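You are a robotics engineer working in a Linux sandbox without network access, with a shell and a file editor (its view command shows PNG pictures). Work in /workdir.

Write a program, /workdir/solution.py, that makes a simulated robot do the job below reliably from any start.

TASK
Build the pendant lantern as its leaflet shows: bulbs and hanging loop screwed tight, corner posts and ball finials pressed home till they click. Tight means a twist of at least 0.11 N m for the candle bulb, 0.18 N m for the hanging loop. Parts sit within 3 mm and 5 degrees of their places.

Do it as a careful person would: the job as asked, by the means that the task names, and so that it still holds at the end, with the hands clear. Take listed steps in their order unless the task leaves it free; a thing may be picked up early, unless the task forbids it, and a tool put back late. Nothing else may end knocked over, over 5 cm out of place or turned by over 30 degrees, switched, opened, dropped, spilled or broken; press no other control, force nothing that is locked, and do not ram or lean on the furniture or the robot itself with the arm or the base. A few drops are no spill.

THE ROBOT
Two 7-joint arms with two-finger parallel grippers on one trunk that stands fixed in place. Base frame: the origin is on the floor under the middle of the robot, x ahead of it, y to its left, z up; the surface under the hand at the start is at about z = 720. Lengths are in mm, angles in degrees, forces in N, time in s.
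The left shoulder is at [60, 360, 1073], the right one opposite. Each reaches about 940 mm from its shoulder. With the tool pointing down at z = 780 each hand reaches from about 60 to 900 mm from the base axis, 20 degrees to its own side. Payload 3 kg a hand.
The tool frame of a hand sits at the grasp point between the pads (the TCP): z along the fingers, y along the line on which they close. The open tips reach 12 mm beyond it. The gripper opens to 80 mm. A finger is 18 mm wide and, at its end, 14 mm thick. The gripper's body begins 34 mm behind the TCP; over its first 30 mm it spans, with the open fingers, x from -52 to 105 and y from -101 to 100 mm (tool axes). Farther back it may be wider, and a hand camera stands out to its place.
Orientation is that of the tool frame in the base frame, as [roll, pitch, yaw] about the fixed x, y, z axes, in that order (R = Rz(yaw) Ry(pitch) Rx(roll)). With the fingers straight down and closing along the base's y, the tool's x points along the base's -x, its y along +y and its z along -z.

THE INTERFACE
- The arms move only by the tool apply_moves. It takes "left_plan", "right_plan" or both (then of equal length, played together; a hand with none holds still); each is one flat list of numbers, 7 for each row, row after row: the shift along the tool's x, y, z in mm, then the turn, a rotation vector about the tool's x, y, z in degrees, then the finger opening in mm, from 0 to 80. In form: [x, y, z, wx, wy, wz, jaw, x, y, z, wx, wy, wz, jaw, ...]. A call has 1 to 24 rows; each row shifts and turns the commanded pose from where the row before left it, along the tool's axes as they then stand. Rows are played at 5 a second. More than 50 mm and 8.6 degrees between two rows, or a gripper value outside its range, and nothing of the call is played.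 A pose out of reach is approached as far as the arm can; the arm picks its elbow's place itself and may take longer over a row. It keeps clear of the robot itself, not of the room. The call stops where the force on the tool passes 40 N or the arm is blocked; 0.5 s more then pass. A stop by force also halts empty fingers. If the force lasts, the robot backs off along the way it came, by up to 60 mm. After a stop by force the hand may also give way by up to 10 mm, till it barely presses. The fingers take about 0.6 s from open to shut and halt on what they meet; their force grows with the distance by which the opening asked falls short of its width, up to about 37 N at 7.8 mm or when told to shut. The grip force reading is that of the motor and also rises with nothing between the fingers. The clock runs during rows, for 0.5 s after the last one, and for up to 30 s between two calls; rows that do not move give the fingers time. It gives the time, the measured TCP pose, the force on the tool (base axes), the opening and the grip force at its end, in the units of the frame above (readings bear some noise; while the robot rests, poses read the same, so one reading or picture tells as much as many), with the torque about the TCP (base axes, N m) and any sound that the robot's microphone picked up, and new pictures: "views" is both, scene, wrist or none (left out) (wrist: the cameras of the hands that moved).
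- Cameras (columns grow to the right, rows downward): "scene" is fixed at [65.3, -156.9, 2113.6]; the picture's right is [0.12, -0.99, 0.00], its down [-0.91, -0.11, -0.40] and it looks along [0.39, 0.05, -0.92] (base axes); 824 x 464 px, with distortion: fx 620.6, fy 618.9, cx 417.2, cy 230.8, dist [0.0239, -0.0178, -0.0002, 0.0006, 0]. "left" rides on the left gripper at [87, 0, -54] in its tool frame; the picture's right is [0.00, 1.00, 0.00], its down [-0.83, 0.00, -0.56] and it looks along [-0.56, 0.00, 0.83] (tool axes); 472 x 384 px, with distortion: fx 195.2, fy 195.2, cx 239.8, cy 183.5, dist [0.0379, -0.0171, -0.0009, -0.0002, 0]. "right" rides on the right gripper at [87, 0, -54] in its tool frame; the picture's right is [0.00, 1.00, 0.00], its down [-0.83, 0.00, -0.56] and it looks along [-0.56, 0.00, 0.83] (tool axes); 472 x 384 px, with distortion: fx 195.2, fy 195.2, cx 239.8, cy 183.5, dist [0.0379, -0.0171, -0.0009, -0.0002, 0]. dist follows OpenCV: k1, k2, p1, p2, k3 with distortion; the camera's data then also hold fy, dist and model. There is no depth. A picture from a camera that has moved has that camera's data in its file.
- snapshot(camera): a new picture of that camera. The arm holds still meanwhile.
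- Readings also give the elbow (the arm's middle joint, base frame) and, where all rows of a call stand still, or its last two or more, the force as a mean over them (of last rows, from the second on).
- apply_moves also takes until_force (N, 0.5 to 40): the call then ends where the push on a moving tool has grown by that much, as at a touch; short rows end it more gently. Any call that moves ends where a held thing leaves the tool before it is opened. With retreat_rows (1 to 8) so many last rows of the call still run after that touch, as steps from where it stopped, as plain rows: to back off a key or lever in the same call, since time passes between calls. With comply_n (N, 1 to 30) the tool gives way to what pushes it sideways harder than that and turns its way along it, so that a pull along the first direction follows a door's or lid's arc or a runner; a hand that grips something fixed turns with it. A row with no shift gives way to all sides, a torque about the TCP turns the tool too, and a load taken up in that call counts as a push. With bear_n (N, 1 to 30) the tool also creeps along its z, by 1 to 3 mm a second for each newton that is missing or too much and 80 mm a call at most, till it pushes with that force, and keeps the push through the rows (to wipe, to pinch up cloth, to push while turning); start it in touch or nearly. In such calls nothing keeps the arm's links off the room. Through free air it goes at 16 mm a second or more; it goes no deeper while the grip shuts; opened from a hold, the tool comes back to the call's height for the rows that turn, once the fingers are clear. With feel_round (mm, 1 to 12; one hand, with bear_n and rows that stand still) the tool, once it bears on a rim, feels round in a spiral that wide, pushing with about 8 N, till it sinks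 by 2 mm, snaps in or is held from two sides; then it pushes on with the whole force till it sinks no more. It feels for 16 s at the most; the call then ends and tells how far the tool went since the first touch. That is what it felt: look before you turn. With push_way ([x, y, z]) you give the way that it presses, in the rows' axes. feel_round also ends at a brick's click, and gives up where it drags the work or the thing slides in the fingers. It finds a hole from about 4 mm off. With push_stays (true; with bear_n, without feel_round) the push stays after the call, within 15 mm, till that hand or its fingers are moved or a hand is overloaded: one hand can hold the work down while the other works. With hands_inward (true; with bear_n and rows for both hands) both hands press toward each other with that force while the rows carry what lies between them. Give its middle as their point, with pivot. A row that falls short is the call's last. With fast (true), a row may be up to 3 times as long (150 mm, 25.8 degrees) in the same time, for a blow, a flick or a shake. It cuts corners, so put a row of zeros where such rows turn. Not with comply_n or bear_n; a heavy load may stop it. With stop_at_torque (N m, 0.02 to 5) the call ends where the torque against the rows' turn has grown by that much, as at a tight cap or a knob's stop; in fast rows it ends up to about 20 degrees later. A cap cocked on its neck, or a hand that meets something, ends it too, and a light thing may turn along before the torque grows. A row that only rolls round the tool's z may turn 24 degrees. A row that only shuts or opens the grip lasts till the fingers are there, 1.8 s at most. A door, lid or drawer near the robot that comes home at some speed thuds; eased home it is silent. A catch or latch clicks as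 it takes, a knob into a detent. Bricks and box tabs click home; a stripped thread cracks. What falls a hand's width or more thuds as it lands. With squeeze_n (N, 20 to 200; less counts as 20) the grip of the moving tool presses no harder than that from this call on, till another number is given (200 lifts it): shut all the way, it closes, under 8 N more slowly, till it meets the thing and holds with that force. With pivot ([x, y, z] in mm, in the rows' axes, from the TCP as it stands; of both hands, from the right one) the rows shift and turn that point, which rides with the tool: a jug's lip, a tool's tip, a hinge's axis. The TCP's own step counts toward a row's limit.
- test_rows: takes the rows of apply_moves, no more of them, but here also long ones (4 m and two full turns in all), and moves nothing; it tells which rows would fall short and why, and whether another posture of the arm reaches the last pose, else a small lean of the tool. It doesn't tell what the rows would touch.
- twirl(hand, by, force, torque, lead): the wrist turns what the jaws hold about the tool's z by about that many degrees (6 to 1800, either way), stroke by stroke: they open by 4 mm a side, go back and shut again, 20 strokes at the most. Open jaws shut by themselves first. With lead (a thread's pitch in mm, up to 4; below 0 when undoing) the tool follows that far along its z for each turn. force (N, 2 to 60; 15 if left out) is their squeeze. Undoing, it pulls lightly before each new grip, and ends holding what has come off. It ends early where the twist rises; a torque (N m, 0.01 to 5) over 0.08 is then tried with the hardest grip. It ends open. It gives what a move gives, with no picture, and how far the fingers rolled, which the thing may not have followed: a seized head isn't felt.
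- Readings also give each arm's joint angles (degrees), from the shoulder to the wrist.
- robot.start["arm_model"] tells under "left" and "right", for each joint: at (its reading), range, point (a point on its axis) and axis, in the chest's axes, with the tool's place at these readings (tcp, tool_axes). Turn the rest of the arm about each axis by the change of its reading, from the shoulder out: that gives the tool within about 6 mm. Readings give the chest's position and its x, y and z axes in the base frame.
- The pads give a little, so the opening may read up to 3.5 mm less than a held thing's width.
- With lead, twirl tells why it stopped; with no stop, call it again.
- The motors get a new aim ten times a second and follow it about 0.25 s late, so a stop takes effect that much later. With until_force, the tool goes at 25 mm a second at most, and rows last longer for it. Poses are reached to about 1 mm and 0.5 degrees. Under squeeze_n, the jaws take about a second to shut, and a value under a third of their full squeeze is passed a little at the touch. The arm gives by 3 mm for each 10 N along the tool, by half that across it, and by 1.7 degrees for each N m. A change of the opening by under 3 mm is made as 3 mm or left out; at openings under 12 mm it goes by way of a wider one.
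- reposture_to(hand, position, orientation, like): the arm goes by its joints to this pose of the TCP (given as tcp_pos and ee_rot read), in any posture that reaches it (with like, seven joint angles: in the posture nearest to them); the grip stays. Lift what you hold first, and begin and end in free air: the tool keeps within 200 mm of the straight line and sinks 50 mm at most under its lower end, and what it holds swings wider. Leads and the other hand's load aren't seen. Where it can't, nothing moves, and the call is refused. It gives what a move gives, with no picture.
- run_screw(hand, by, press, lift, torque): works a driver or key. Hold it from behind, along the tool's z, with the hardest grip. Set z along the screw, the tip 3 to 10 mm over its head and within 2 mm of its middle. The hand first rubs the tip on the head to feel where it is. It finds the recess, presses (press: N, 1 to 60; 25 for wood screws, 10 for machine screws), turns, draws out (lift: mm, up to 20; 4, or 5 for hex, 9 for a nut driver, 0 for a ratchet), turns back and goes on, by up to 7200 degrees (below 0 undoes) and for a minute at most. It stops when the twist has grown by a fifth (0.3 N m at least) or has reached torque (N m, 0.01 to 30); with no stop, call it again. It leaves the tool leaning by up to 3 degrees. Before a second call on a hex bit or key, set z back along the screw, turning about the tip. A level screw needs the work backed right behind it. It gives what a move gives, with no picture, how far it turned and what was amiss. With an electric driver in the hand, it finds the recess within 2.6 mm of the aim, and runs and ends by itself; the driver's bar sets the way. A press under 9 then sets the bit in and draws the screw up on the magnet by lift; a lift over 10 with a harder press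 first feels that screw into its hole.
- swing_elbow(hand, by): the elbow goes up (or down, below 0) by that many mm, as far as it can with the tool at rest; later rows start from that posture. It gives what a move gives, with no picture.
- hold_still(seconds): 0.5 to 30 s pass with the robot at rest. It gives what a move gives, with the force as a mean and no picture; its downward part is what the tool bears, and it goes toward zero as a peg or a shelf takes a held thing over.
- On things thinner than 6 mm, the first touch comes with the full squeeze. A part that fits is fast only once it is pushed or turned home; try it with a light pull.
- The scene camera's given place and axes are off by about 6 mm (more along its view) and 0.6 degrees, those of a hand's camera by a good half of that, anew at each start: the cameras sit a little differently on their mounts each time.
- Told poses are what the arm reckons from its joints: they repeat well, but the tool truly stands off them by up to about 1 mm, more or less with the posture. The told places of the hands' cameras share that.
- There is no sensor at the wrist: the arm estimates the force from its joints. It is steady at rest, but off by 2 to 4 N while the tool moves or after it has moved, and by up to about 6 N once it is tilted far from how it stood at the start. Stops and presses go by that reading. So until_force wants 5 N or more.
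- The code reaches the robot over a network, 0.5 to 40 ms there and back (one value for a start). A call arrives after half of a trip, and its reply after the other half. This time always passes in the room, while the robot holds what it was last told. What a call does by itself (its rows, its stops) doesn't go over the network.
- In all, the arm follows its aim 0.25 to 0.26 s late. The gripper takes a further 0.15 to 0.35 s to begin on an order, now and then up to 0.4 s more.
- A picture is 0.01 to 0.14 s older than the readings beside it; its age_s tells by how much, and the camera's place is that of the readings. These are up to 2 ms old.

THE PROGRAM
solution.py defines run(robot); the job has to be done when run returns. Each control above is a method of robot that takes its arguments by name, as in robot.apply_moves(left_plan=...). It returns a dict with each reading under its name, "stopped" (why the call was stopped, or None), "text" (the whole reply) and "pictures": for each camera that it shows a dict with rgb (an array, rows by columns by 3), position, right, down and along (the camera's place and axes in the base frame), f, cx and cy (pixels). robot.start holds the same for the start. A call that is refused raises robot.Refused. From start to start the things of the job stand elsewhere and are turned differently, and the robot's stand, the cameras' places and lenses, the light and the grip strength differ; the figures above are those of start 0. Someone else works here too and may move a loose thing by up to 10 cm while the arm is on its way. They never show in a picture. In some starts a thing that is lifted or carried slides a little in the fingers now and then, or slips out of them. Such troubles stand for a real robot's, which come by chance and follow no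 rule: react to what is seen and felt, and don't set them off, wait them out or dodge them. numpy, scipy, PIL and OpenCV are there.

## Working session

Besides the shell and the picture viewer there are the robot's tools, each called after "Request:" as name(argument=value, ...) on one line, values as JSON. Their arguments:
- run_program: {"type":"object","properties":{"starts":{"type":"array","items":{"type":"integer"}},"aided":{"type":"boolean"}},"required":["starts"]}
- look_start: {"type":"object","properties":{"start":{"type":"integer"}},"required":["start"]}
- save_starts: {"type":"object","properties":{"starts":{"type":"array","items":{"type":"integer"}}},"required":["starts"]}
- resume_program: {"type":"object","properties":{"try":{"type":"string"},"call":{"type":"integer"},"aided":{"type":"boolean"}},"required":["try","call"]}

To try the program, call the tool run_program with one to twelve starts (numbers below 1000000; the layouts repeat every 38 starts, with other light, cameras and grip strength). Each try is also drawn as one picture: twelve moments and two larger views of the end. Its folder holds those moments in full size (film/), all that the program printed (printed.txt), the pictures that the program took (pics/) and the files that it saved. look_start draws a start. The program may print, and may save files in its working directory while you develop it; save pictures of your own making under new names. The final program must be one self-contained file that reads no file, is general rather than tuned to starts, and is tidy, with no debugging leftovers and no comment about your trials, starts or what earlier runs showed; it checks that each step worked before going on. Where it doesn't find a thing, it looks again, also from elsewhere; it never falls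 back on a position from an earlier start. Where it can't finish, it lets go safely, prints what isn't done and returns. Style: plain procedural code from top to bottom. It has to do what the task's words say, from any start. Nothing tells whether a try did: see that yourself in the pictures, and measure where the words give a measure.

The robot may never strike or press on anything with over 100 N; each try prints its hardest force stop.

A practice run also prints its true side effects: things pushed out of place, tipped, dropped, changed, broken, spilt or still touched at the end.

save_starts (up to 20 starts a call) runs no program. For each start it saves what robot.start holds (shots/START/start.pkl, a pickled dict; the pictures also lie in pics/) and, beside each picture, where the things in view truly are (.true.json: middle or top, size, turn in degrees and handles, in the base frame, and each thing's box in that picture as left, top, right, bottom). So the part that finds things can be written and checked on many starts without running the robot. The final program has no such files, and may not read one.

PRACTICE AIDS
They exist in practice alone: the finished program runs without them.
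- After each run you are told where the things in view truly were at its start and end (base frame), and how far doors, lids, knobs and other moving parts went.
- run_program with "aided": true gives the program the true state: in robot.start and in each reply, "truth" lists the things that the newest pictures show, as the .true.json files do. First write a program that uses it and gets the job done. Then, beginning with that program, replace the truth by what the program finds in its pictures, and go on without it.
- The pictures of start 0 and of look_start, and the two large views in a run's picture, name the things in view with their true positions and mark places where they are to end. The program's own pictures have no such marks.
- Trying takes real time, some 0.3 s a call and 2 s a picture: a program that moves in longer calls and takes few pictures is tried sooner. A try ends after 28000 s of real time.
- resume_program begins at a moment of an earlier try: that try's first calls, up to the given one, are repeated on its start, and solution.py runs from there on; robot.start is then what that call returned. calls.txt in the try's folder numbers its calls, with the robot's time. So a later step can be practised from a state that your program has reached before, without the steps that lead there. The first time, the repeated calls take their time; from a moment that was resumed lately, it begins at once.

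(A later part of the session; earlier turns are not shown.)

```bash
cd /workdir; cat src/s1_basics.py src/s2_build.py src/s3_parts.py; cat m2.py seg.sh sb.sh
```

```text
"""Build the pendant lantern in the order of its leaflet.

Lengths are in mm, angles in degrees, forces in N. A pose is a 4 x 4 matrix. A part's own
frame has its origin in the middle of its foot and z up along its axis, as it sits when built.
"""
import itertools

import cv2
import numpy as np
from scipy import ndimage
from scipy.spatial import ConvexHull, cKDTree
from scipy.spatial.transform import Rotation

HANDS = ("right", "left")
TABLE_Z = 720.0
UP = np.array([0.0, 0.0, 1.0])


# ---------------------------------------------------------------- poses

def unit(v):
    v = np.asarray(v, float)
    return v / np.maximum(np.linalg.norm(v, axis=-1, keepdims=True), 1e-9)


def shift(x=0.0, y=0.0, z=0.0):
    pose = np.eye(4)
    pose[:3, 3] = x, y, z
    return pose


def turn(x=0.0, y=0.0, z=0.0):
    """The pose that turns by this rotation vector."""
    pose = np.eye(4)
    pose[:3, :3] = cv2.Rodrigues(np.radians([x, y, z]))[0]
    return pose


def inverse(pose):
    back = np.eye(4)
    back[:3, :3] = pose[:3, :3].T
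    back[:3, 3] = -pose[:3, :3].T @ pose[:3, 3]
    return back


def carry(pose, points):
    return np.asarray(points, float) @ pose[:3, :3].T + pose[:3, 3]


def turn_between(a, b):
    """The rotation vector from pose a to pose b, in the axes of a."""
    return Rotation.from_matrix(a[:3, :3].T @ b[:3, :3]).as_rotvec(degrees=True)


def angle(u, v):
    return float(np.degrees(np.arccos(np.clip(unit(u) @ unit(v), -1, 1))))


def heading(v):
    return float(np.degrees(np.arctan2(v[1], v[0])))


def wrap(degrees):
    return (degrees + 180.0) % 360.0 - 180.0


def apart(a, b):
    return float(np.linalg.norm(a[:3, 3] - b[:3, 3]))


# ---------------------------------------------------------------- shapes

BRASS, BLACK, WHITE, WOOD, GREEN = range(5)
OUTLINE, HOLE = 0, 1


def piece(colour, corners=None, creases=(), limbs=()):
    """A convex solid, with the creases and round flanks that can show as edges in a picture.

    A crease is (point, tangent, the normals of its two faces, sort); a limb is (point on an
    axis, that axis, radius, slope of the radius).
    """
    solids = []
    if corners is not None:
        hull = ConvexHull(np.asarray(corners, float))
        planes = np.unique(np.round(hull.equations, 4), axis=0)
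        solids.append({"corners": hull.points[hull.vertices], "planes": planes, "colour": colour})
    return {"solids": solids,
            "creases": [np.hstack([*crease, colour]) for crease in creases],
            "limbs": [np.hstack([*limb, colour]) for limb in limbs]}


def spread(a, b, gap=3.0):
    """Points about gap apart on the line from a to b, its ends left out."""
    a, b = np.asarray(a, float), np.asarray(b, float)
    count = max(1, round(float(np.linalg.norm(b - a)) / gap))
    return [a + (b - a) * (i + 0.5) / count for i in range(count)]


def compass(count):
    turns = np.arange(count) * 2 * np.pi / count
    return np.column_stack([np.cos(turns), np.sin(turns), np.zeros(count)])


def box(colour, low, high, gap=4.0):
    ends, axes = np.array([low, high], float), np.eye(3)
    creases = []
    for k, i, j in itertools.product(range(3), (0, 1), (0, 1)):
        u, v = (k + 1) % 3, (k + 2) % 3
        line = ends.copy()
        line[:, u], line[:, v] = ends[i, u], ends[j, v]
        creases += [(point, axes[k], axes[u] * (2 * i - 1), axes[v] * (2 * j - 1), OUTLINE)
                    for point in spread(*line, gap)]
    return piece(colour, list(itertools.product(*ends.T)), creases)


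def lathe(colour, profile, x=0.0, y=0.0):
    """A convex round solid from its (height, radius) pairs."""
    profile = np.array(profile, float)
    slopes = np.diff(profile[:, 1]) / np.diff(profile[:, 0])
    corners = [(x, y, z) + r * way for z, r in profile for way in compass(16)]
    limbs = [((x, y, z), UP, r, slope) for a, b, slope in zip(profile, profile[1:], slopes)
             for z, r in spread(a, b, 2.0)]
    creases = [((x, y, z) + r * way, np.cross(UP, way), face * UP, unit(way - slope * UP), OUTLINE)
               for (z, r), slope, face in ((profile[0], slopes[0], -1), (profile[-1], slopes[-1], 1))
               if r > 2 for way in compass(int(12 + 2 * r))]
    return piece(colour, corners, creases, limbs)


def rod(colour, a, b, radius):
    way = unit(np.subtract(b, a))
    across = compass(8)[:, :2] @ np.linalg.svd(way[None])[2][1:]
    return piece(colour, [end + radius * side for end in (a, b) for side in across],
                 limbs=[(point, way, radius, 0.0) for point in spread(a, b)])


def round_hole(colour, x, y, z, radius, face=1):
    return piece(colour, creases=[((x, y, z) + radius * way, np.cross(UP, way), face * UP, -way, HOLE)
                                  for way in compass(int(10 + 2 * radius))])


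def square_hole(colour, x, y, z, half):
    return piece(colour, creases=[
        ((x, y, z) + half * (way + along * np.cross(UP, way)), np.cross(UP, way), UP, -way, HOLE)
        for way in compass(4) for along in (-0.6, -0.2, 0.2, 0.6)])


def shape(*pieces):
    solids = [solid for one in pieces for solid in one["solids"]]
    corners = np.vstack([solid["corners"] for solid in solids])
    middle = (corners.min(0) + corners.max(0)) / 2
    return {"solids": solids, "corners": corners, "middle": middle,
            "radius": np.linalg.norm(corners - middle, axis=1).max(),
            "planes": np.vstack([solid["planes"] for solid in solids]).astype(np.float32),
            "first_planes": np.cumsum([0] + [len(solid["planes"]) for solid in solids[:-1]]),
            "creases": np.array([c for one in pieces for c in one["creases"]]).reshape(-1, 14),
            "limbs": np.array([c for one in pieces for c in one["limbs"]]).reshape(-1, 9)}


def distance_to(form, pose, points):
    """A lower bound of each point's distance from a shape; below zero inside it."""
    local = carry(inverse(pose), points).astype(np.float32)
    heights = form["planes"][:, :3] @ local.T + form["planes"][:, 3:]
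    return np.maximum.reduceat(heights, form["first_planes"], axis=0).min(0)


def hidden_by(form, pose, points, eye, grow):
    """Which points a shape, grown by so much, hides from the eye."""
    sight = points - eye
    to_middle = carry(pose, form["middle"]) - eye
    share = np.clip(sight @ to_middle / (sight * sight).sum(1), 0, 1)
    near = np.linalg.norm(to_middle - share[:, None] * sight, axis=1) < form["radius"] + abs(grow)
    hidden = np.zeros(len(points), bool)
    if near.any():
        back, planes = inverse(pose), form["planes"]
        start = planes[:, :3] @ carry(back, points[near]).T.astype(np.float32) + planes[:, 3:] - grow
        end = (planes[:, :3] @ carry(back, eye) + planes[:, 3] - grow)[:, None].astype(np.float32)
        cross = start / np.where(start == end, 1e-6, start - end)
        enter = np.maximum.reduceat(np.where(start >= end, cross, 0), form["first_planes"], axis=0)
        leave = np.minimum.reduceat(np.where(start < end, cross, 1), form["first_planes"], axis=0)
        hidden[near] = (np.maximum(enter, 0) < np.minimum(leave, 1)).any(0)
    return hidden


# ---------------------------------------------------------------- the kit

STEMS = 37.0 * compass(12)[[3, 7, 11], :2]
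CORNERS = 73.0 * np.array([(1, 1), (-1, 1), (-1, -1), (1, -1)])
RACK_SLOTS, RACK_FLOOR, RACK_TOP = (-84.0, -28.0, 28.0, 84.0), 8.0, 36.0
BLOCK_HOLES = (-70.0, 0.0, 70.0)
BULB_GLASS = [(16.5, 7.3), (23, 10.8), (28, 13.7), (38, 16), (47, 16), (63, 12.2), (73, 7.6), (85, 0.6)]
FINIAL_BALL = [(11, 5.2), (13, 7), (16, 8.4), (19, 8.8), (22, 8.4), (25, 7), (26.5, 5.8), (28, 4)]


def unlined(solid):
    return {**solid, "creases": [], "limbs": []}


def base_shape():
    pieces = [box(BLACK, (-84.6, -84.6, 2), (84.6, 84.6, 8))]
    for low, high in ((-83.4, -72), (72, 83.4)):
        pieces += [box(BLACK, (-73, low, 8), (73, high, 16.4)), box(BLACK, (low, -73, 8), (high, 73, 16.4))]
    for x, y in CORNERS:
        pieces += [box(BLACK, (x - 12, y - 12, 8), (x + 12, y + 12, 30.3), 3.0), square_hole(BLACK, x, y, 30.3, 6.4)]
    for x, y in STEMS:
        pieces += [unlined(lathe(BRASS, [(8, 13), (22, 13)], x, y)), lathe(BRASS, [(22, 8.9), (90, 8.9)], x, y),
                   round_hole(BRASS, x, y, 90, 6.4)]
    return shape(*pieces)


def roof_shape():
    pieces = [lathe(BLACK, [(28, 14), (52, 14)]), lathe(BRASS, [(52, 4), (71, 4)])]
    for low, high in ((-85, -63), (63, 85)):
        pieces += [box(BLACK, (-85, low, 0), (85, high, 10)), box(BLACK, (low, -63, 0), (high, 63, 10))]
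    pieces += [round_hole(BLACK, x, y, 10, 3.7) for x, y in CORNERS]
    for way in compass(4):
        rib = [way * out + UP * z for out, z in ((72, 11.7), (57, 17.6), (42, 19), (27, 22), (12, 31.7))]
        pieces += [rod(BLACK, a, b, 4) for a, b in zip(rib, rib[1:])]
    return shape(*pieces)


def loop_shape():
    ring = compass(18)[:, [0, 2, 1]] * 14.7 + 30.6 * UP
    return shape(lathe(BRASS, [(0, 12.2), (11, 12.2)]), round_hole(BRASS, 0, 0, 0, 4.2, -1),
                 *[rod(BRASS, a, b, 2.9) for a, b in zip(ring, np.roll(ring, 1, axis=0))])


def tube_shape(colour, foot, top, height, bore):
    return shape(lathe(colour, [(0, foot), (height, top)]), round_hole(colour, 0, 0, height, bore),
                 round_hole(colour, 0, 0, 0, bore, -1))


SHAPES = {
    "base": base_shape(),
    "roof": roof_shape(),
    "loop": loop_shape(),
    "finial": shape(lathe(BRASS, [(0, 8.15), (10.4, 8.15)]), lathe(BRASS, FINIAL_BALL), round_hole(BRASS, 0, 0, 0, 3.1, -1)),
    "cup": tube_shape(BRASS, 19.1, 21.1, 12.2, 9.8),
    "sleeve": tube_shape(WHITE, 12, 12, 55, 9.7),
    "collar": tube_shape(BLACK, 15.1, 15.45, 11.6, 4.4),
    "bulb": shape(lathe(WHITE, [(0.5, 5.4), (16.5, 5.4)]), lathe(WHITE, BULB_GLASS)),
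    "post": shape(box(BLACK, (-6, -6, 0), (6, 6, 175), 3.0), lathe(BLACK, [(175, 3), (192, 3), (194.5, 1.5)])),
    "rack": shape(box(WOOD, (-110, -32, 0), (110, 32, RACK_TOP))),
    "block": shape(box(WOOD, (-100, -28, 0), (100, 28, 24.5)), *[round_hole(WOOD, x, 0, 24.5, 7) for x in BLOCK_HOLES]),
}
FINGER = shape(box(BLACK, (-9, 0, -7), (9, 14.5, 12)),
               piece(WHITE, [(side * 10, y, z) for side in (-1, 1)
                             for y, z in ((9, -6), (17, -6), (16, -22), (27, -22), (13, -36), (27, -36))]))
PALM = shape(box(WHITE, (-20, -102, -100), (20, 102, -34)))


def gripper_at(tool, jaw):
    return [(PALM, tool), (FINGER, tool @ shift(y=jaw / 2)), (FINGER, tool @ turn(z=180) @ shift(y=jaw / 2))]

import os,glob;os.environ["OPENBLAS_NUM_THREADS"]="1"
for f in sorted(glob.glob('/workdir/src/s*.py'))+['/workdir/devlib.py']: exec(compile(open(f).read(),f,'exec'))
class Fake:
    Refused=KeyError
    def __init__(s,n): s.start=pickle.load(open(f'/workdir/shots/{n}/start.pkl','rb'))
def truth(s):
    import json
    d={}
    for f in glob.glob(f'/workdir/shots/{s}/pics/*.true.json'):
        for t in json.load(open(f))['things']: d[(t['name'],tuple(t['centre']))]=t
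    return list(d.values())
def state(run,n):
    d=rundir(run);connect(Fake(int(d.split('start')[-1].split('_')[0])%38 if int(d.split('start')[-1].split('_')[0])%38<20 else 0))
    s=pickle.load(open(f'{d}/state_{n}.pkl','rb'))
    THINGS[:] = s['THINGS']; EYES.update(s['EYES']); TINTS.update(s['TINTS']); ARMS.update(s['ARMS']); ROOM.update(s['ROOM'])
    if 'table' in s['ROOM']: ROOM['edges']=ConvexHull(ROOM['table']).equations
    LINK['readings']=s.get('read') or [r for r in records(d+'/pics.pkl') if r['tag']<=n][-1]['read']
def rundir(run): return glob.glob('/workdir/runs/%03d_*'%run)[0] if isinstance(run,int) else '/workdir/runs/'+run
def recs(run,s):
    connect(Fake(s%38 if s%38<20 else 0));return records('/workdir/runs/%03d_start%d/pics.pkl'%(run,s))
def st(run,s,n): state('%03d_start%d'%(run,s),n)
def at(R,n): return next(i for i,r in enumerate(R) if r['tag']>=n)
def shown(rec,kinds=None,size=480,full=True,things=None):
    v=scene(rec)
    if things is not None: THINGS[:]=things
    items=[(SHAPES[t['kind']],v['tool']@t['grip'] if t is ARMS[v['hand']]['load'] else t['pose']) for t in THINGS if kinds is None or t['kind'] in kinds]
    im=overlay(v,items,size=size,full=full);cv2.putText(im,'#%d'%rec['tag'],(3,15),0,.5,(0,0,255),1);return im
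#!/bin/bash
# seg.sh run start from to [width]: trace lines between call numbers
awk -v a=$3 -v b=$4 '/^#/{n=substr($1,2)+0} n>=a&&n<=b' /workdir/runs/$(printf %03d $1)_start$2/trace.txt | grep -v ' [rl] 1  ' | sed "s/ q \[[^]]*\]//; s/stopped in row//; s/([a-z]* hand): the force on the tool changed by as much as was asked[^{]*/FORCE /; s/{'until_force': /uf/; s/{'squeeze_n': 200}/jaw/; s/\(look [0-9]*\) .*/\1/; s/  */ /g; s/\[ /[/g; s/ \]/]/g" | cut -c1-${5:-200}
#!/bin/bash
# sb.sh run [starts]: setbacks
r=$(printf %03d $1); shift
for d in $(if [ $# = 0 ]; then ls -dv runs/${r}_*; else for s in "$@"; do echo runs/${r}_start$s; done; fi); do
echo "== $d: $(awk '/^#/{n=$1} /^SETBACK/{s=$0; sub(/ \[.*/,"",s); print n, substr(s,9,48)}' $d/trace.txt | sed 's/the //g' | tr '\n' ';')"; done
```

```bash
cd /workdir; ./sb.sh 51; for s in 125 163 201; do echo "=== $s"; grep -nE "^(PLAN|PUSH|SETBACK|CHECKPOINT)" runs/051_start$s/trace.txt | grep -iE "loop|SETBACK|PUSH" | cut -c1-220 | head -24; done
```

```text
== runs/051_start123: #111 cup slipped out of fingers;
== runs/051_start125: #425 fingers did not close on loop;#478 it took a push to get at a loop;
== runs/051_start127: #276 cup slipped out of fingers;#413 sleeve slipped out of fingers;#477 it took a push to get at a sleeve;#538 it took a push to get at a sleeve;#600 it took a push to get at a sleeve;#661 it took a push to get at a sleeve;#722 it took a push to get at a sleeve;#783 it took a push to get at a sleeve;
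== runs/051_start135: 
== runs/051_start137: #219 sleeve slipped out of fingers;#583 post slid in fingers;
== runs/051_start138: #552 roof slipped out of fingers;#700 finial slipped out of fingers;
== runs/051_start139: 
== runs/051_start141: 
== runs/051_start142: #898 loop does not go onto its place;
== runs/051_start143: #76 it took a push to get at a bulb;#127 it took a push to get at a bulb;#476 no bulb is within reach;#517 no bulb is within reach;#557 no bulb is within reach;#598 no bulb is within reach;#639 no bulb is within reach;#680 no bulb is within reach;#722 no bulb is within reach;
== runs/051_start163: #446 fingers did not close on loop;#501 fingers did not close on loop;#776 post does not go onto its place;#1015 finial slipped out of fingers;#1123 no loop is within reach;#1165 no loop is within reach;#1205 no loop is within reach;#1245 no loop is within reach;#1286 no loop is within reach;#1327 no loop is within reach;#1367 no loop is within reach;
== runs/051_start201: #445 fingers did not close on loop;#831 no loop is within reach;#872 no loop is within reach;#913 no loop is within reach;#955 no loop is within reach;#996 no loop is within reach;#1037 no loop is within reach;#1078 no loop is within reach;
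=== 125
617:PLAN loop right [ 865.5 -128.3  735.1] tilt 103.7 dir 54 yaw 144.2 pick [-35.8  -0.   26. ] to [ 520.  -153.3  734.8] [ 0.  -0.  26.1]
630:SETBACK the fingers did not close on the loop ['build', 'clear_ahead', 'transfer', 'take', 'close_on']
682:PUSH loop right [ 875.2 -120.1  735.1] tilt 103.6 dir 55 yaw 144.5 [ 874.5 -101.7  756.8] [-112.5   45.     0. ] [ 859.9 -136.8  756.8]
691:SETBACK it took a push to get at a loop ['build', 'clear_ahead', 'push_out']
917:PLAN loop right [ 861.9 -145.9  734.8] tilt 103.4 dir 50 yaw 140.1 pick [140.1  -0.  -26. ] to [ 703.3 -250.   734.8] [-90.    0.  -25.8]
1258:CHECKPOINT 868 loop
1259:PLAN loop right [ 703.3 -250.   734.8] tilt 103.6 dir 180 yaw -90.0 pick [ -0.  -13.6   0. ] to [715.  -46.9 973.5] [118.9  90.    0. ]
1265:PLAN loop right [ 690.6 -247.4  734.7] tilt 103.5 dir -178 yaw -87.7 pick [  2.3 -13.5   0. ] to [715.  -46.9 973.5] [118.9  90.    0. ]
=== 163
644:PLAN loop right [ 865.6 -128.5  734.8] tilt 103.5 dir 54 yaw 144.1 pick [-35.9  -0.   26. ] to [ 520.  -153.3  734.8] [ 0.  -0.  25.9]
657:SETBACK the fingers did not close on the loop ['build', 'clear_ahead', 'transfer', 'take', 'close_on']
709:PLAN loop right [ 872.5 -115.8  734.8] tilt 103.2 dir 49 yaw 138.9 pick [158.9   8.  -26. ] to [ 536.5 -113.5  734.8] [-25.1   7.9 -25.7]
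722:SETBACK the fingers did not close on the loop ['build', 'clear_ahead', 'transfer', 'take', 'close_on']
1078:SETBACK the post does not go onto its place ['build', 'build_in', 'bring', 'transfer', 'insert']
1414:SETBACK the finial slipped out of the fingers ['build', 'build_in', 'bring', 'transfer', 'set_down', 'travel', 'make_way', 'go_if_clear', 'play']
1559:CHECKPOINT 1123 loop
1560:SETBACK no loop is within reach ['build', 'build_in', 'bring', 'next_carry']
1606:CHECKPOINT 1165 loop
1607:SETBACK no loop is within reach ['build', 'build_in', 'bring', 'next_carry']
1651:CHECKPOINT 1205 loop
1652:SETBACK no loop is within reach ['build', 'build_in', 'bring', 'next_carry']
1696:CHECKPOINT 1245 loop
1697:SETBACK no loop is within reach ['build', 'build_in', 'bring', 'next_carry']
1742:CHECKPOINT 1286 loop
1743:SETBACK no loop is within reach ['build', 'build_in', 'bring', 'next_carry']
1788:CHECKPOINT 1327 loop
1789:SETBACK no loop is within reach ['build', 'build_in', 'bring', 'next_carry']
1833:CHECKPOINT 1367 loop
1834:SETBACK no loop is within reach ['build', 'build_in', 'bring', 'next_carry']
=== 201
639:PLAN loop right [ 865.7 -129.5  734.9] tilt 103.5 dir 53 yaw 143.3 pick [143.3  -0.  -26. ] to [ 663.5 -233.5  734.8] [ 45.    0.  -25.9]
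650:SETBACK the fingers did not close on the loop ['build', 'clear_ahead', 'transfer', 'take', 'close_on']
1214:CHECKPOINT 831 loop
1215:SETBACK no loop is within reach ['build', 'build_in', 'bring', 'next_carry']
1260:CHECKPOINT 872 loop
1261:SETBACK no loop is within reach ['build', 'build_in', 'bring', 'next_carry']
1306:CHECKPOINT 913 loop
1307:SETBACK no loop is within reach ['build', 'build_in', 'bring', 'next_carry']
1353:CHECKPOINT 955 loop
1354:SETBACK no loop is within reach ['build', 'build_in', 'bring', 'next_carry']
1399:CHECKPOINT 996 loop
1400:SETBACK no loop is within reach ['build', 'build_in', 'bring', 'next_carry']
1445:CHECKPOINT 1037 loop
1446:SETBACK no loop is within reach ['build', 'build_in', 'bring', 'next_carry']
1491:CHECKPOINT 1078 loop
1492:SETBACK no loop is within reach ['build', 'build_in', 'bring', 'next_carry']
```

```bash
cd /workdir; cat src/s5_arm.py src/s6_room.py
```

```text
# ---------------------------------------------------------------- the arms

LINK = {"clicked": False}  # the robot, its latest readings, and whether the part in work has clicked
ARMS = {hand: {} for hand in HANDS}  # each arm's model, commanded pose and opening, and what it holds


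class Setback(Exception):
    """A step did not come off."""


def connect(robot):
    LINK.update(robot=robot, readings=robot.start)
    chest = shift(*robot.start["chest position"])
    chest[:3, :3] = np.transpose(robot.start["chest axes"])
    for hand in HANDS:
        model = robot.start["arm_model"][hand]
        tool = shift(*model["tcp"])
        tool[:3, :3] = Rotation.from_matrix(np.transpose(model["tool_axes"])).as_matrix()
        ARMS[hand].update(at=np.array(model["at"]), range=np.array(model["range"]), tool=chest @ tool,
                          points=carry(chest, model["point"]), axes=unit(model["axis"]) @ chest[:3, :3].T,
                          aim=tool_pose(hand), rests=0, jaw=80.0, load=None)


def other_hand(hand):
    return HANDS[hand == HANDS[0]]


def reading(hand, name):
    return np.array(LINK["readings"][f"{hand}_{name}"], float)


def tool_pose(hand):
    pose = shift(*reading(hand, "tcp_pos"))
    pose[:3, :3] = Rotation.from_euler("xyz", reading(hand, "ee_rot"), degrees=True).as_matrix()
    return pose


def holds(hand):
    return reading(hand, "grip_width") > 2


def command(name, **arguments):
    try:
        LINK["readings"] = getattr(LINK["robot"], name)(**arguments)
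    except LINK["robot"].Refused as refusal:
        raise Setback(f"{name} was refused: {refusal}") from refusal
    LINK["clicked"] |= any(sound in str(LINK["readings"].get("heard")) for sound in ("snap", "click"))
    return LINK["readings"]


def hand_pose(place, yaw, lean=0.0, roll=0.0):
    """A tool pose. With no lean it points down and its camera looks toward yaw; lean raises the camera."""
    return shift(*place) @ turn(z=yaw) @ turn(x=roll) @ turn(y=lean + 180.0)


def hand_angles(hand, pose):
    """A tool pose's yaw, lean and roll, the yaw on the turn that suits the wrist."""
    across, along = pose[:3, 1], pose[:3, 2]
    middle = easy_yaw(hand, pose[:3, 3])
    yaw = middle + wrap(heading(across) - 90 - middle)
    roll = np.degrees(np.arcsin(np.clip(across[2], -1, 1)))
    along = along @ (turn(z=yaw) @ turn(x=roll))[:3, :3]
    return np.array([yaw, np.degrees(np.arctan2(-along[0], -along[2])), roll])


def bearing(hand, place):
    return heading(np.asarray(place)[:2] - ARMS[hand]["points"][0, :2])


def stretch(hand, place):
    return float(np.linalg.norm(np.asarray(place)[:2] - ARMS[hand]["points"][0, :2]))


def easy_yaw(hand, place):
    """The yaw at which the last joint is in the middle of its range."""
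    return bearing(hand, place) - ARMS[hand]["axes"][0, 2] * ARMS[hand]["range"][6].mean()


def arm_frames(hand, joints):
    """For rows of joint angles: the tool poses and each joint's point and axis."""
    arm = ARMS[hand]
    frames = np.tile(np.eye(4), (len(joints), 1, 1))
    points, axes = [], []
    for point, axis, change in zip(arm["points"], arm["axes"], np.radians(joints - arm["at"]).T):
        points.append(frames[:, :3, :3] @ point + frames[:, :3, 3])
        axes.append(frames[:, :3, :3] @ axis)
        cross = np.cross(np.eye(3), axis)
        step = np.tile(np.eye(4), (len(joints), 1, 1))
        step[:, :3, :3] += np.sin(change)[:, None, None] * cross + (1 - np.cos(change))[:, None, None] * (cross @ cross)
        step[:, :3, 3] = point - step[:, :3, :3] @ point
        frames = frames @ step
    return frames @ arm["tool"], np.stack(points, 1), np.stack(axes, 1)


def stepped(hand, joints, poses, wish=0.0):
    """Rows of joint angles moved toward tool poses by the least motion, as the robot does it."""
    tools, points, axes = arm_frames(hand, joints)
    twist = Rotation.from_matrix(poses[:, :3, :3] @ tools[:, :3, :3].transpose(0, 2, 1)).as_rotvec()
    error = np.hstack([(poses[:, :3, 3] - tools[:, :3, 3]) / 300, twist])
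    effect = np.concatenate([np.cross(axes, tools[:, None, :3, 3] - points) / 300, axes], axis=2)
    left = error - np.einsum("nij,ni->nj", effect, np.radians(wish + 0 * joints))
    weights = np.linalg.solve(effect.transpose(0, 2, 1) @ effect + 0.0005 * np.eye(6), left[..., None])
    step = wish + np.degrees(effect @ weights)[..., 0]
    return joints + step / np.maximum(np.abs(step).max(1, keepdims=True) / 20, 1)


def spare_turn(hand, joints, poses):
    """How far each row of joint angles stays from the limits; below zero where it misses its pose."""
    low, high = ARMS[hand]["range"].T
    low = low + (0, 0, 0, 28, 0, 0, 0)  # the elbow is straight well before its stop
    spare = np.minimum(joints - low, high - joints).min(1)
    miss = np.linalg.norm((arm_frames(hand, joints)[0] - poses)[:, :3] * (100, 100, 100, 1), axis=(1, 2))
    return np.where(miss < 1.5, np.minimum(spare, 85 - np.abs(joints[:, 2])), -1.0)


def postures(hand, poses):
    """The joint angles at these tool poses, when the arm comes from above with its elbow up."""
    poses, side = np.array(poses), ARMS[hand]["axes"][0, 2]
    starts, joints = [], []
    for pose in poses:
        yaw, way = hand_angles(hand, pose)[0], bearing(hand, pose[:3, 3])
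        inward = turn(z=way)[:3, 0] * min(650 - stretch(hand, pose[:3, 3]), 0)
        starts.append(hand_pose(pose[:3, 3] + inward + 60 * UP, yaw))
        joints.append([side * way, 25, 0, 120, 0, 35, side * (way - yaw)])
    starts, joints = np.array(starts), np.array(joints)
    for _ in range(8):
        joints = stepped(hand, joints, starts, -joints * (0, 0, 1, 0, 0, 0, 0))
    turns = Rotation.from_matrix(starts[:, :3, :3].transpose(0, 2, 1) @ poses[:, :3, :3]).as_rotvec()
    for share in np.minimum(np.arange(1, 25) / 20, 1):
        between = starts + share * (poses - starts)
        between[:, :3, :3] = starts[:, :3, :3] @ Rotation.from_rotvec(share * turns).as_matrix()
        joints = stepped(hand, joints, between)
    return joints


def follow(hand, joints, poses):
    """The joint angles that the arm goes through along these poses."""
    rows = [np.array(joints, float)[None]]
    for pose in poses:
        rows.append(stepped(hand, stepped(hand, rows[-1], pose[None]), pose[None]))
    return np.vstack(rows[1:])


def blend(a, b, share):
    pose = a @ turn(*(turn_between(a, b) * share))
    pose[:3, 3] += (b[:3, 3] - a[:3, 3]) * share
    return pose


def play(hand, poses, **options):
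    """Play one row to each pose. Gives why it stopped, or None."""
    arm = ARMS[hand]
    for first in range(0, len(poses), 24):
        rows = []
        for pose in poses[first:first + 24]:
            rows += [*carry(inverse(arm["aim"]), pose[:3, 3]), *turn_between(arm["aim"], pose), arm["jaw"]]
            arm["aim"] = pose
        stopped = command("apply_moves", **{f"{hand}_plan": [float(v) for v in rows]}, **options)["stopped"]
        if stopped and "left the tool" in stopped:
            command("hold_still", seconds=1.0)
        actual = tool_pose(hand)
        astray = apart(arm["aim"], actual) > 8 or np.linalg.norm(turn_between(arm["aim"], actual)) > 3
        if stopped or astray:
            arm.update(aim=actual, rests=0)
        if arm["load"] and arm["jaw"] == 0 and not holds(hand):
            raise Setback(f"the {arm['load']['kind']} slipped out of the fingers")
        if stopped or astray and first + 24 < len(poses):
            return stopped or f"the {hand} hand fell short"
    return None


def line(a, b, speed):
    """The poses of the rows from a to b, at so many mm a row."""
    count = max(apart(a, b) / speed, np.linalg.norm(turn_between(a, b)) / min(8.0, speed), 1)
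    return [blend(a, b, share) for share in np.linspace(0, 1, int(np.ceil(count)) + 1)[1:]]


def settle(hand):
    """Come to rest in free air, and learn from the reading where the commanded pose lies."""
    arm = ARMS[hand]
    play(hand, [arm["aim"]])
    arm["rests"] = min(arm["rests"] + 1, 4)
    arm["aim"] = blend(arm["aim"], tool_pose(hand), 1 / arm["rests"])


def move(hand, pose, speed=15.0):
    """A straight move through free air."""
    stopped = play(hand, line(ARMS[hand]["aim"], pose, speed))
    if stopped:
        raise Setback(stopped)


def set_jaws(hand, opening, squeeze=200):
    ARMS[hand]["jaw"] = float(np.clip(opening, 0, 80))
    play(hand, [ARMS[hand]["aim"]] * 4, squeeze_n=squeeze)
    return float(reading(hand, "grip_width"))


def look(hand):
    settle(hand)
    picture = LINK["robot"].snapshot(camera=hand)["pictures"][hand]
    return make_view(picture, hand, tool_pose(hand), float(reading(hand, "grip_width")))


# ---------------------------------------------------------------- room to move

THINGS = []  # everything of the kit: kind, pose, and seat (its pose on the base) once it is built in
ROOM = {"edges": np.zeros((1, 3)), "clutter": np.zeros((0, 3))}  # the table's edges, and whatever else stands on it
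PALM_BOXES = np.array([[(-24, -103, -62), (24, 103, -34)], [(-32, -103, -150), (32, 103, -55)],
                       [(-52, -19, -85), (-20, 19, -43)], [(25, -7, -112), (62, 7, -78)],
                       [(55, -7, -94), (90, 7, -62)]], float)
PALM_CORNERS = np.array([corner for low_high in PALM_BOXES for corner in itertools.product(*low_high.T)])
CAMERA_BALL = (94.0, 0.0, -63.0), 23.0
SURVEY_Z = TABLE_Z + 320.0  # a hand at this height clears everything on the table


def skin(form, gap=5.0):
    """Points all over a shape's surface."""
    points = [form["corners"], form["creases"][:, :3]]
    for solid in form["solids"]:
        low, high, planes = solid["corners"].min(0), solid["corners"].max(0), solid["planes"]
        grid = np.array(list(itertools.product(*[np.linspace(a, b, int((b - a) / gap) + 2) for a, b in zip(low, high)])))
        heights = grid @ planes[:, :3].T + planes[:, 3]
        onto = grid - heights.max(1)[:, None] * planes[heights.argmax(1), :3]
        points.append(onto[np.abs(heights.max(1)) < gap / 2])
    points = np.vstack(points)
    return points[np.unique(np.round(points / (0.7 * gap)), axis=0, return_index=True)[1]]


SKINS = {kind: skin(form) for kind, form in SHAPES.items()}


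def every(kind):
    return [thing for thing in THINGS if thing["kind"] == kind]


def the(kind):
    if not every(kind):
        raise Setback(f"the {kind} is not to be seen")
    return every(kind)[0]


def besides(*left_out):
    """The things that rest somewhere, but for these."""
    left_out += tuple(ARMS[hand]["load"] for hand in HANDS)
    return [thing for thing in THINGS if not any(thing is other for other in left_out)]


def posed(things):
    return [(SHAPES[thing["kind"]], thing["pose"]) for thing in things]


def middle_of(kind, pose):
    return carry(pose, SHAPES[kind]["middle"])


def within_table(points):
    """How far points lie inside the table's edge."""
    return -(np.asarray(points)[..., :2] @ ROOM["edges"][:, :2].T + ROOM["edges"][:, 2]).max(-1)


def obstacles(things):
    return np.vstack([ROOM["clutter"]] + [carry(thing["pose"], SKINS[thing["kind"]]) for thing in things])


def box_distance(points, boxes):
    if len(points) == 0:
        return 99.0
    outside = np.maximum(np.maximum(boxes[:, 0] - points[:, None], points[:, None] - boxes[:, 1]), 0)
    return float(np.sqrt((outside * outside).sum(2).min()))


def hand_room(pose, jaw, points):
    """The room that the fingers, palm and camera have among these points, up to 40 mm."""
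    local = carry(inverse(pose), points)
    local = local[(np.abs(local - (43, 0, -70)) < (115, 145, 122)).all(1)]
    local[:, 1] = np.abs(local[:, 1])
    fingers = np.array([[(-9, 0, -7), (9, 15, 12)], [(-10, 9, -14), (10, 22, -7)],
                        [(-10, 13, -36), (10, 27, -14)]]) + (0, jaw / 2, 0)
    middle, radius = CAMERA_BALL
    body = min(box_distance(local, PALM_BOXES), np.linalg.norm(local - middle, axis=1).min(initial=99) - radius,
               carry(pose, PALM_CORNERS)[:, 2].min() - TABLE_Z, carry(pose, middle)[2] - radius - TABLE_Z)
    return min(box_distance(local, fingers), body - 1, 40.0)


def arm_balls(hand, joints):
    """Balls that cover the forearm and wrist, for rows of joint angles: centres and radii."""
    tools, points, axes = arm_frames(hand, joints)
    elbow, wrist, cross = points[:, 3], points[:, 4], axes[:, 5]
    balls = [(tools[:, :3, 3] - back * tools[:, :3, 2], radius) for back, radius in ((135, 47), (190, 52), (250, 55))]
    balls += [(wrist + side * cross, 58) for side in (-75, 0, 75)]
    balls += [(wrist + share * (elbow - wrist) + side * cross, 55) for share in (0.2, 0.4) for side in (-60, 60)]
    balls += [(wrist + share * (elbow - wrist), 85) for share in (0.6, 0.8, 1.0)]
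    return np.stack([centre for centre, _ in balls], 1), np.array([radius for _, radius in balls])


def arm_room(hand, joints, tree):
    """The room that the arm has from the table, the other arm's foot and a tree of points, for rows of joint angles."""
    centres, radii = arm_balls(hand, joints)
    nearest = tree.query(centres, distance_upper_bound=140)[0]
    foot = np.linalg.norm(centres[..., :2] - ARMS[other_hand(hand)]["points"][0, :2], axis=-1) - 110
    return (np.min([nearest, foot, centres[..., 2] - TABLE_Z], axis=0) - radii).min(1)


def load_room(load, pose, points):
    """The room that a held thing has among these points, up to 40 mm."""
    if load is None:
        return 40.0
    form, at = SHAPES[load["kind"]], pose @ load["grip"]
    near = points[(np.abs(points - carry(at, form["middle"])) < form["radius"] + 40).all(1)]
    return min(distance_to(form, at, near).min(initial=40.0), carry(at, form["corners"])[:, 2].min() - TABLE_Z)


def sweep(hand, a, b, speed):
    """The poses of the rows from a to b, turning the way round that the wrist can."""
    start, end = hand_angles(hand, a), hand_angles(hand, b)
    count = int(np.ceil(max(apart(a, b) / speed, np.linalg.norm(end - start) / min(7.5, 0.35 * speed), 1)))
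    return [hand_pose(a[:3, 3] + share * (b[:3, 3] - a[:3, 3]), *(start + share * (end - start)))
            for share in np.linspace(0, 1, count + 1)[1:]]


def ways_up(hand, pose, level, clear):
    """Up to two poses at this level to which the hand can rise, straight up if it can."""
    rise = max(level - pose[2, 3], 0)
    inward = -carry(turn(z=bearing(hand, pose[:3, 3])), compass(8)[[0, 1, 7, 2, 6, 3, 5, 4]])
    sides = [np.zeros(3)] + [out * way for out in (45, 110) for way in inward]
    tops = [shift(*(side + rise * UP)) @ pose for side in sides]
    reached = spare_turn(hand, postures(hand, tops), np.array(tops)) > 2
    return list(itertools.islice((top for top, good in zip(tops, reached) if good and clear(pose, top)), 2))


def routes(hand, start, goal, clear):
    """Ways from start to goal as lists of corners, the low and short ones first."""
    low, high = sorted((start[2, 3], goal[2, 3]))
    yield [goal]
    for level in [*np.arange(low, high - 20, 50), *(high + np.array([0, 25, 55, 90, 130, 180, 240, 310]))]:
        for up, over in itertools.product(*[ways_up(hand, pose, level, clear) for pose in (start, goal)]):
            middle = (up[:3, 3] + over[:3, 3]) / 2
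            first, last = hand_angles(hand, up), hand_angles(hand, over)
            yield [up, over, goal]
            yield [up, hand_pose(over[:3, 3], *first), over, goal]
            yield [up, hand_pose(up[:3, 3], *last), over, goal]
            for out in (stretch(hand, middle), 560.0, 680.0, 420.0):
                place = middle + (out - stretch(hand, middle)) * turn(z=bearing(hand, middle))[:3, 0]
                yield [up, hand_pose(place, (first[0] + last[0]) / 2), over, goal]
                yield [up, hand_pose(place, first[0]), hand_pose(place, last[0]), over, goal]


def find_way(hand, joints, start, goal, onward, jaw, load):
    """The corners of a way that keeps hand, load and arm clear and lets the arm go on to a pose, or None.

    A load keeps away from the table's edges if it can.
    """
    points = obstacles(besides())
    tree, known = cKDTree(points), {}

    def room(pose):
        key = pose.round(2).tobytes()
        if key not in known:
            known[key] = min(hand_room(pose, jaw, points), load_room(load, pose, points))
        return known[key]

    def inland(pose):
        return within_table(middle_of(load["kind"], pose @ load["grip"])) if load else np.inf

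    def keeps(measure, poses, wanted, slack, growth):
        limits = [(end[:3, 3], measure(end) - slack) for end in (start, goal)]
        return all(measure(pose) >= min(wanted, *[least + np.linalg.norm((pose[:3, 3] - end) * growth)
                                                  for end, least in limits]) for pose in poses)

    def clear(a, b):
        poses = sweep(hand, a, b, 15.0)
        return keeps(inland, poses, *brink) and keeps(room, poses, margin, 1, 0.01 * margin)

    present = arm_room(hand, joints[None], tree)[0]
    demands = [(18.0, (130, 20, (0.25, 0.25, 0))), (12.0, (130, 25, 0)), (7.0, (-np.inf, 0, 0))]
    for margin, brink in demands if load else demands[::2]:
        for corners in routes(hand, start, goal, clear):
            if all(clear(a, b) for a, b in zip([start] + corners, corners)):
                rows = [pose for a, b in zip([start] + corners, corners + [onward]) for pose in sweep(hand, a, b, 30.0)]
                angles = follow(hand, joints, rows)
                rooms = arm_room(hand, angles, tree)
                if (spare_turn(hand, angles, np.array(rows))[1:].min() > 0
                        and rooms.min() > min(margin, present - 2, max(rooms[-1] - 2, 0))):
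                    return corners
    return None


def exposure(hand, start, corners):
    """The rough chance that a load which slips on this way ends on the floor; infinite where there is no way."""
    if corners is None:
        return np.inf
    places = np.array([pose[:3, 3] for a, b in zip([start] + corners, corners) for pose in sweep(hand, a, b, 30.0)])
    return np.clip(0.5 - 0.75 * within_table(places) / (places[:, 2] - TABLE_Z + 30), 0, 1).mean()


def go_if_clear(hand, goal, onward):
    """Go to a pose if there is a clear way. Tells whether there was."""
    arm = ARMS[hand]
    jaw = max(arm["jaw"], float(reading(hand, "grip_width")))
    corners = find_way(hand, reading(hand, "joint angles"), arm["aim"], goal, onward, jaw, arm["load"])
    if corners is None:
        return False
    legs = [(a, b) for a, b in zip([arm["aim"]] + corners, corners) if b is goal or not np.allclose(a, b)]
    stopped = play(hand, [pose for a, b in legs for pose in sweep(hand, a, b, 25.0 if arm["load"] else 35.0) + [b]])
    if stopped or apart(arm["aim"], goal) > 3 or np.linalg.norm(turn_between(arm["aim"], goal)) > 2:
        raise Setback(stopped or f"the {hand} hand fell short")
    return True


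def make_way(hand, goal, onward):
    """Go to a pose, if need be with stops at which the elbow is lifted."""
    if go_if_clear(hand, goal, onward):
        return
    points = obstacles(besides())
    stops = [stop for stop in (shift(z=60) @ goal, hand_pose([*goal[:2, 3], SURVEY_Z], hand_angles(hand, goal)[0]))
             if min(hand_room(stop, 80, points), load_room(ARMS[hand]["load"], stop, points)) > 7]
    for stop in [None] + stops + stops[:1]:
        if stop is None or go_if_clear(hand, stop, stop):
            command("swing_elbow", hand=hand, by=300)
            ARMS[hand].update(aim=tool_pose(hand), rests=0)
            if go_if_clear(hand, goal, onward):
                return
    raise Setback(f"there is no clear way for the {hand} hand")


def park(hand):
    """Put a hand well out of the other's way, and bring its arm back into its easy posture."""
    side = np.sign(ARMS[hand]["points"][0, 1])
    pose = hand_pose((380, side * 560, SURVEY_Z + 40), side * 30)
    if apart(ARMS[hand]["aim"], pose) > 30:
        make_way(hand, pose, pose)
        easy = postures(hand, [pose])[0]
        if np.abs(easy - reading(hand, "joint angles")).max() > 30:
            command("reposture_to", hand=hand, position=pose[:3, 3].tolist(), like=easy.tolist(),
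                    orientation=Rotation.from_matrix(pose[:3, :3]).as_euler("xyz", degrees=True).tolist())
            ARMS[hand].update(aim=tool_pose(hand), rests=0)


def travel(hand, goal, onward=None):
    """Go to a pose in free air, in a posture from which the hand can go straight on to onward."""
    park(other_hand(hand))
    make_way(hand, goal, goal if onward is None else onward)
```

```bash
cd /workdir; grep CHECKPOINT runs/051_start201/trace.txt | tr '\n' ';' | cut -c1-900; echo; ./seg.sh 51 201 436 448 220; echo; ./seg.sh 51 125 416 428 220;  echo; ./seg.sh 51 125 638 660 220; grep -hE "^PLAN loop" runs/0[34]*/trace.txt | awk '{print}' | grep -E "2[56]\.[0-9]? *\] to|14\. *\] to" | head -20
```

```text
CHECKPOINT 69 scanned;CHECKPOINT 69 surveyed;CHECKPOINT 69 cup;CHECKPOINT 96 cup;CHECKPOINT 123 cup;CHECKPOINT 150 sleeve;CHECKPOINT 177 sleeve;CHECKPOINT 211 sleeve;CHECKPOINT 238 bulb;CHECKPOINT 265 screw;CHECKPOINT 298 bulb;CHECKPOINT 336 screw;CHECKPOINT 367 bulb;CHECKPOINT 406 screw;CHECKPOINT 487 scanned;CHECKPOINT 487 surveyed;CHECKPOINT 490 post;CHECKPOINT 520 post;CHECKPOINT 555 post;CHECKPOINT 585 post;CHECKPOINT 628 roof;CHECKPOINT 658 finial;CHECKPOINT 695 finial;CHECKPOINT 729 finial;CHECKPOINT 761 finial;CHECKPOINT 795 collar;CHECKPOINT 831 loop;CHECKPOINT 872 scanned;CHECKPOINT 872 surveyed;CHECKPOINT 872 loop;CHECKPOINT 913 scanned;CHECKPOINT 913 surveyed;CHECKPOINT 913 loop;CHECKPOINT 955 scanned;CHECKPOINT 955 surveyed;CHECKPOINT 955 loop;CHECKPOINT 996 scanned;CHECKPOINT 996 surveyed;CHECKPOINT 996 loop;CHECKPOINT 1037 scanned;CHECKPOINT 1037 surveyed;CHECKPOINT 1037 l

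#437 look 78
 fit base sight_lantern moved [0. -0.1 -0.2] [-0. -0.1 0.1] agree 0.99 
 SIGHT base 185 0.99
 fit bulb check_seat moved [-0.1 -0.1 0.7] [0.2 -0. 0.] agree 0.92 
 SEAT bulb [-0.1 0. 0.7] 0.92
PLAN loop right [865.7 -129.5 734.9] tilt 103.5 dir 53 yaw 143.3 pick [143.3 -0. -26.] to [663.5 -233.5 734.8] [45. 0. -25.9]
#438 t1104 r 24 [823.7 -133.9 843.8] [143.2 0.1 -26.] F [-1.2 -0.9 1.5] w 44.4 0.1 
#439 t1105 r 3 [867.3 -121.4 794.7] [143.4 -0. -26.1] F [-0.6 -1.7 1.1] w 44.4 0.0 
#441 look 79
 fit loop look_again moved [-0.9 0.2 0.] [-0. 1. -0.2] agree 0.88 
 fit loop look_again moved [-2.7 -3.1 0.] [-0. -23.4 5.6] agree 0.10 
#442 t1107 r 4 jaw [867.2 -121.1 794.4] [143.4 -0. -26.1] F [0.4 -0.8 1.8] w 44.4 0.0 
#444 t1110 r 8 uf10.0} [865.9 -120.4 749.5] [144.4 -0. -26.1] F [-1.4 -1.9 1.9] w 44.4 0.0 
#445 t1112 r 4 jaw [867.2 -121.9 753.7] [144.3 0.3 -26.3] F [-2.4 -2.9 8.1] w 0.0 24.3 
SETBACK the fingers did not close on the loop ['build', 'clear_ahead', 'transfer', 'take', 'close_on']
#446 t1114 r 4 jaw [867.1 -121.9 753.6] [144.3 0.3 -26.3] F [-1.6 -1. 2.7] w 9.9 0.1 
#447 t1116 r 3 [866. -121. 769.] [144.2 -0. -25.9] F [0.3 -1.3 2.6] w 9.9 0.1 
#448 t1117 l 4 jaw [380.5 559.5 1080.2] [29.8 -0.2 0.2] F [-0.8 -1.2 0.5] w 80.0 0.0 

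#416 t1090 l 24 [379.1 558.8 1080.2] [30.1 0.1 0.1] F [0.3 -0.3 -1.] w 45.0 0.0 
#417 t1091 l 2 [379.3 558.9 1080.1] [30.1 0.1 0.1] F [0.2 -0.2 -1.2] w 45.0 0.1 
#418 t1097 r 24 [865.9 -119.9 794.3] [-35.9 0.1 26.2] F [-0.3 1.3 -1.2] w 44.5 0.1 
#419 t1098 r 2 [866. -120. 794.5] [-35.9 0.1 26.2] F [-0.4 1.3 -1.3] w 44.5 0.1 
#421 look 79
 fit loop look_again moved [-0. -0.5 0.] [-0.1 0.2 -0.1] agree 0.90 
 fit loop look_again moved [-1.4 -3.6 0.] [-0.1 27.8 -6.7] agree 0.12 
#422 t1100 r 4 jaw [866. -120. 794.5] [-35.9 0.1 26.2] F [-0.3 1.4 -1.2] w 44.5 0.1 
#424 t1103 r 8 uf10.0} [866.2 -120.6 749.] [-35.3 0.1 26.2] F [-0.4 0.5 0.3] w 44.5 0.1 
#425 t1105 r 4 jaw [868.5 -121.3 756.9] [-35.4 -0.3 26.5] F [-1.6 -1.1 8.7] w 0.0 27.3 
SETBACK the fingers did not close on the loop ['build', 'clear_ahead', 'transfer', 'take', 'close_on']
#426 t1107 r 4 jaw [868.7 -121.4 757.] [-35.3 -0.4 26.6] F [-1.4 1.1 -1.1] w 10.0 0.2 
#427 t1108 r 3 [865.4 -120.4 769.5] [-35.5 0.1 26.1] F [0.2 -0.1 -1.1] w 10.0 0.0 
#428 t1109 l 4 jaw [379.5 559.2 1080.] [30.1 0.1 0.1] F [0.4 0.4 -0.3] w 45.0 0.0 

#638 t1526 r 24 [843.3 -178.9 791.8] [140.5 0.3 -26.1] F [-0.3 0.8 -0.1] w 44.8 0.1 
#639 t1527 r 3 [865.6 -140. 791.5] [140.4 0.2 -26.] F [-1.7 -0.3 -0.6] w 44.8 0.0 
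#641 look 129
 fit loop look_again moved [0. -0.7 -0.] [-0. -1.3 0.3] agree 0.65 
 fit loop look_again moved [-3.6 -1.6 -0.] [-0.1 -23.2 5.5] agree 0.16 
#642 t1529 r 4 jaw [865.7 -139.6 791.6] [140.4 0.3 -26.1] F [-1.5 -0.1 -0.5] w 44.8 0.2 
#644 t1532 r 8 uf10.0} [865.3 -140.2 747.7] [139.1 0.3 -26.1] F [-0.3 0. 0.] w 44.8 0.0 
#645 t1534 r 4 jaw [866.1 -140.8 750.3] [139.1 0.4 -26.2] F [-0.7 0.3 4.5] w 14.8 35.8 
#646 t1538 r 7 [865.5 -139.4 792.1] [139.1 0.2 -26.] F [-1.2 0.1 -2.1] w 14.5 34.5 
#647 t1547 r 24 [609.2 -251.1 883.] [102.2 0.3 0.2] F [-2.4 0.1 -1.1] w 14.5 35.1 
#648 t1552 r 24 [609.9 -251.3 883.4] [-74.8 -0.1 -0.1] F [-0.8 0.4 -1.9] w 14.5 35.1 
#649 t1555 r 13 [696.9 -249.5 793.1] [-89.9 -0.2 -25.6] F [-1.7 -1.2 -1.5] w 14.5 35.4 
#650 t1558 r 12 uf7.0} [696.8 -249.5 751.1] [-89.9 -0.2 -25.6] F [-1.3 -0.4 -0.8] w 14.5 34.6 12 FORCE 
#651 t1560 r 4 jaw [696.8 -249.5 751.] [-89.9 -0.2 -25.6] F [-1.4 -0.6 -0.5] w 41.5 0.0 
#652 t1562 r 6 [696.4 -249.5 796.1] [-89.9 -0.2 -25.6] F [-1.4 -1.3 -1.] w 41.5 0.0 
CHECKPOINT 652 roof
PLAN roof left [674.4 158.2 720.] tilt 0.0 dir -38 yaw -77.9 pick [-62.9 0. -0.] to [714.8 -47. 903.5] [-76.2 -0. 0.]
#653 t1569 r 17 [380.4 -559. 1080.9] [-30.1 0.3 -0.2] F [-0.2 0.4 0.] w 41.5 0.0 
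#654 t1573 l 18 [673.7 157. 817.9] [-62.8 -0.5 -0.5] F [-0.1 0.7 0.2] w 44.0 0.1 
#656 look 130
 fit roof look_again moved [0.1 0.3 0.] [0. 0. 0.] agree 0.91 
#657 t1575 l 4 jaw [673.8 157.1 817.7] [-62.7 -0.5 -0.4] F [-0.2 0.6 0.1] w 44.0 0.1 
#659 t1578 l 8 uf10.0} [674.4 157.5 773.2] [-62.7 -0.3 0.] F [0.8 -0.1 1.5] w 44.0 0.1 
#660 t1581 l 4 jaw [674. 157.4 772.7] [-62.7 0.2 -0.3] F [0.4 0. 0.7] w 27.0 35.2 
PLAN loop right [ 886.9 -126.4  735. ] tilt 103.6 dir -71 yaw 18.6 pick [178.6  25.  -14. ] to [ 643.3 -510.   734.8] [ 70.  25. -14.]
PLAN loop right [ 886.4 -126.3  735.1] tilt 103.4 dir -71 yaw 19.0 pick [179.  25. -14.] to [ 636.5 -526.5  734.8] [ 25.   25.  -14.2]
PLAN loop right [ 887.5 -126.5  735.3] tilt 103.4 dir -73 yaw 16.7 pick [176.7  25.  -14. ] to [ 556.7 -450.   734.8] [-110.    25.   -14.2]
PLAN loop right [ 886.8 -126.5  735.3] tilt 103.4 dir -72 yaw 18.4 pick [178.4  25.  -14. ] to [ 603.3 -450.   734.8] [ 70.   25.  -14.3]
PLAN loop right [ 886.5 -126.7  735.5] tilt 103.4 dir -71 yaw 18.8 pick [178.8  25.  -14. ] to [ 620.  -486.7  734.8] [160.   25.  -14.3]
PLAN loop right [ 886.9 -126.3  735.6] tilt 103.3 dir -72 yaw 17.7 pick [177.6  25.  -14. ] to [ 636.5 -493.5  734.8] [115.   25.  -14.3]
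```

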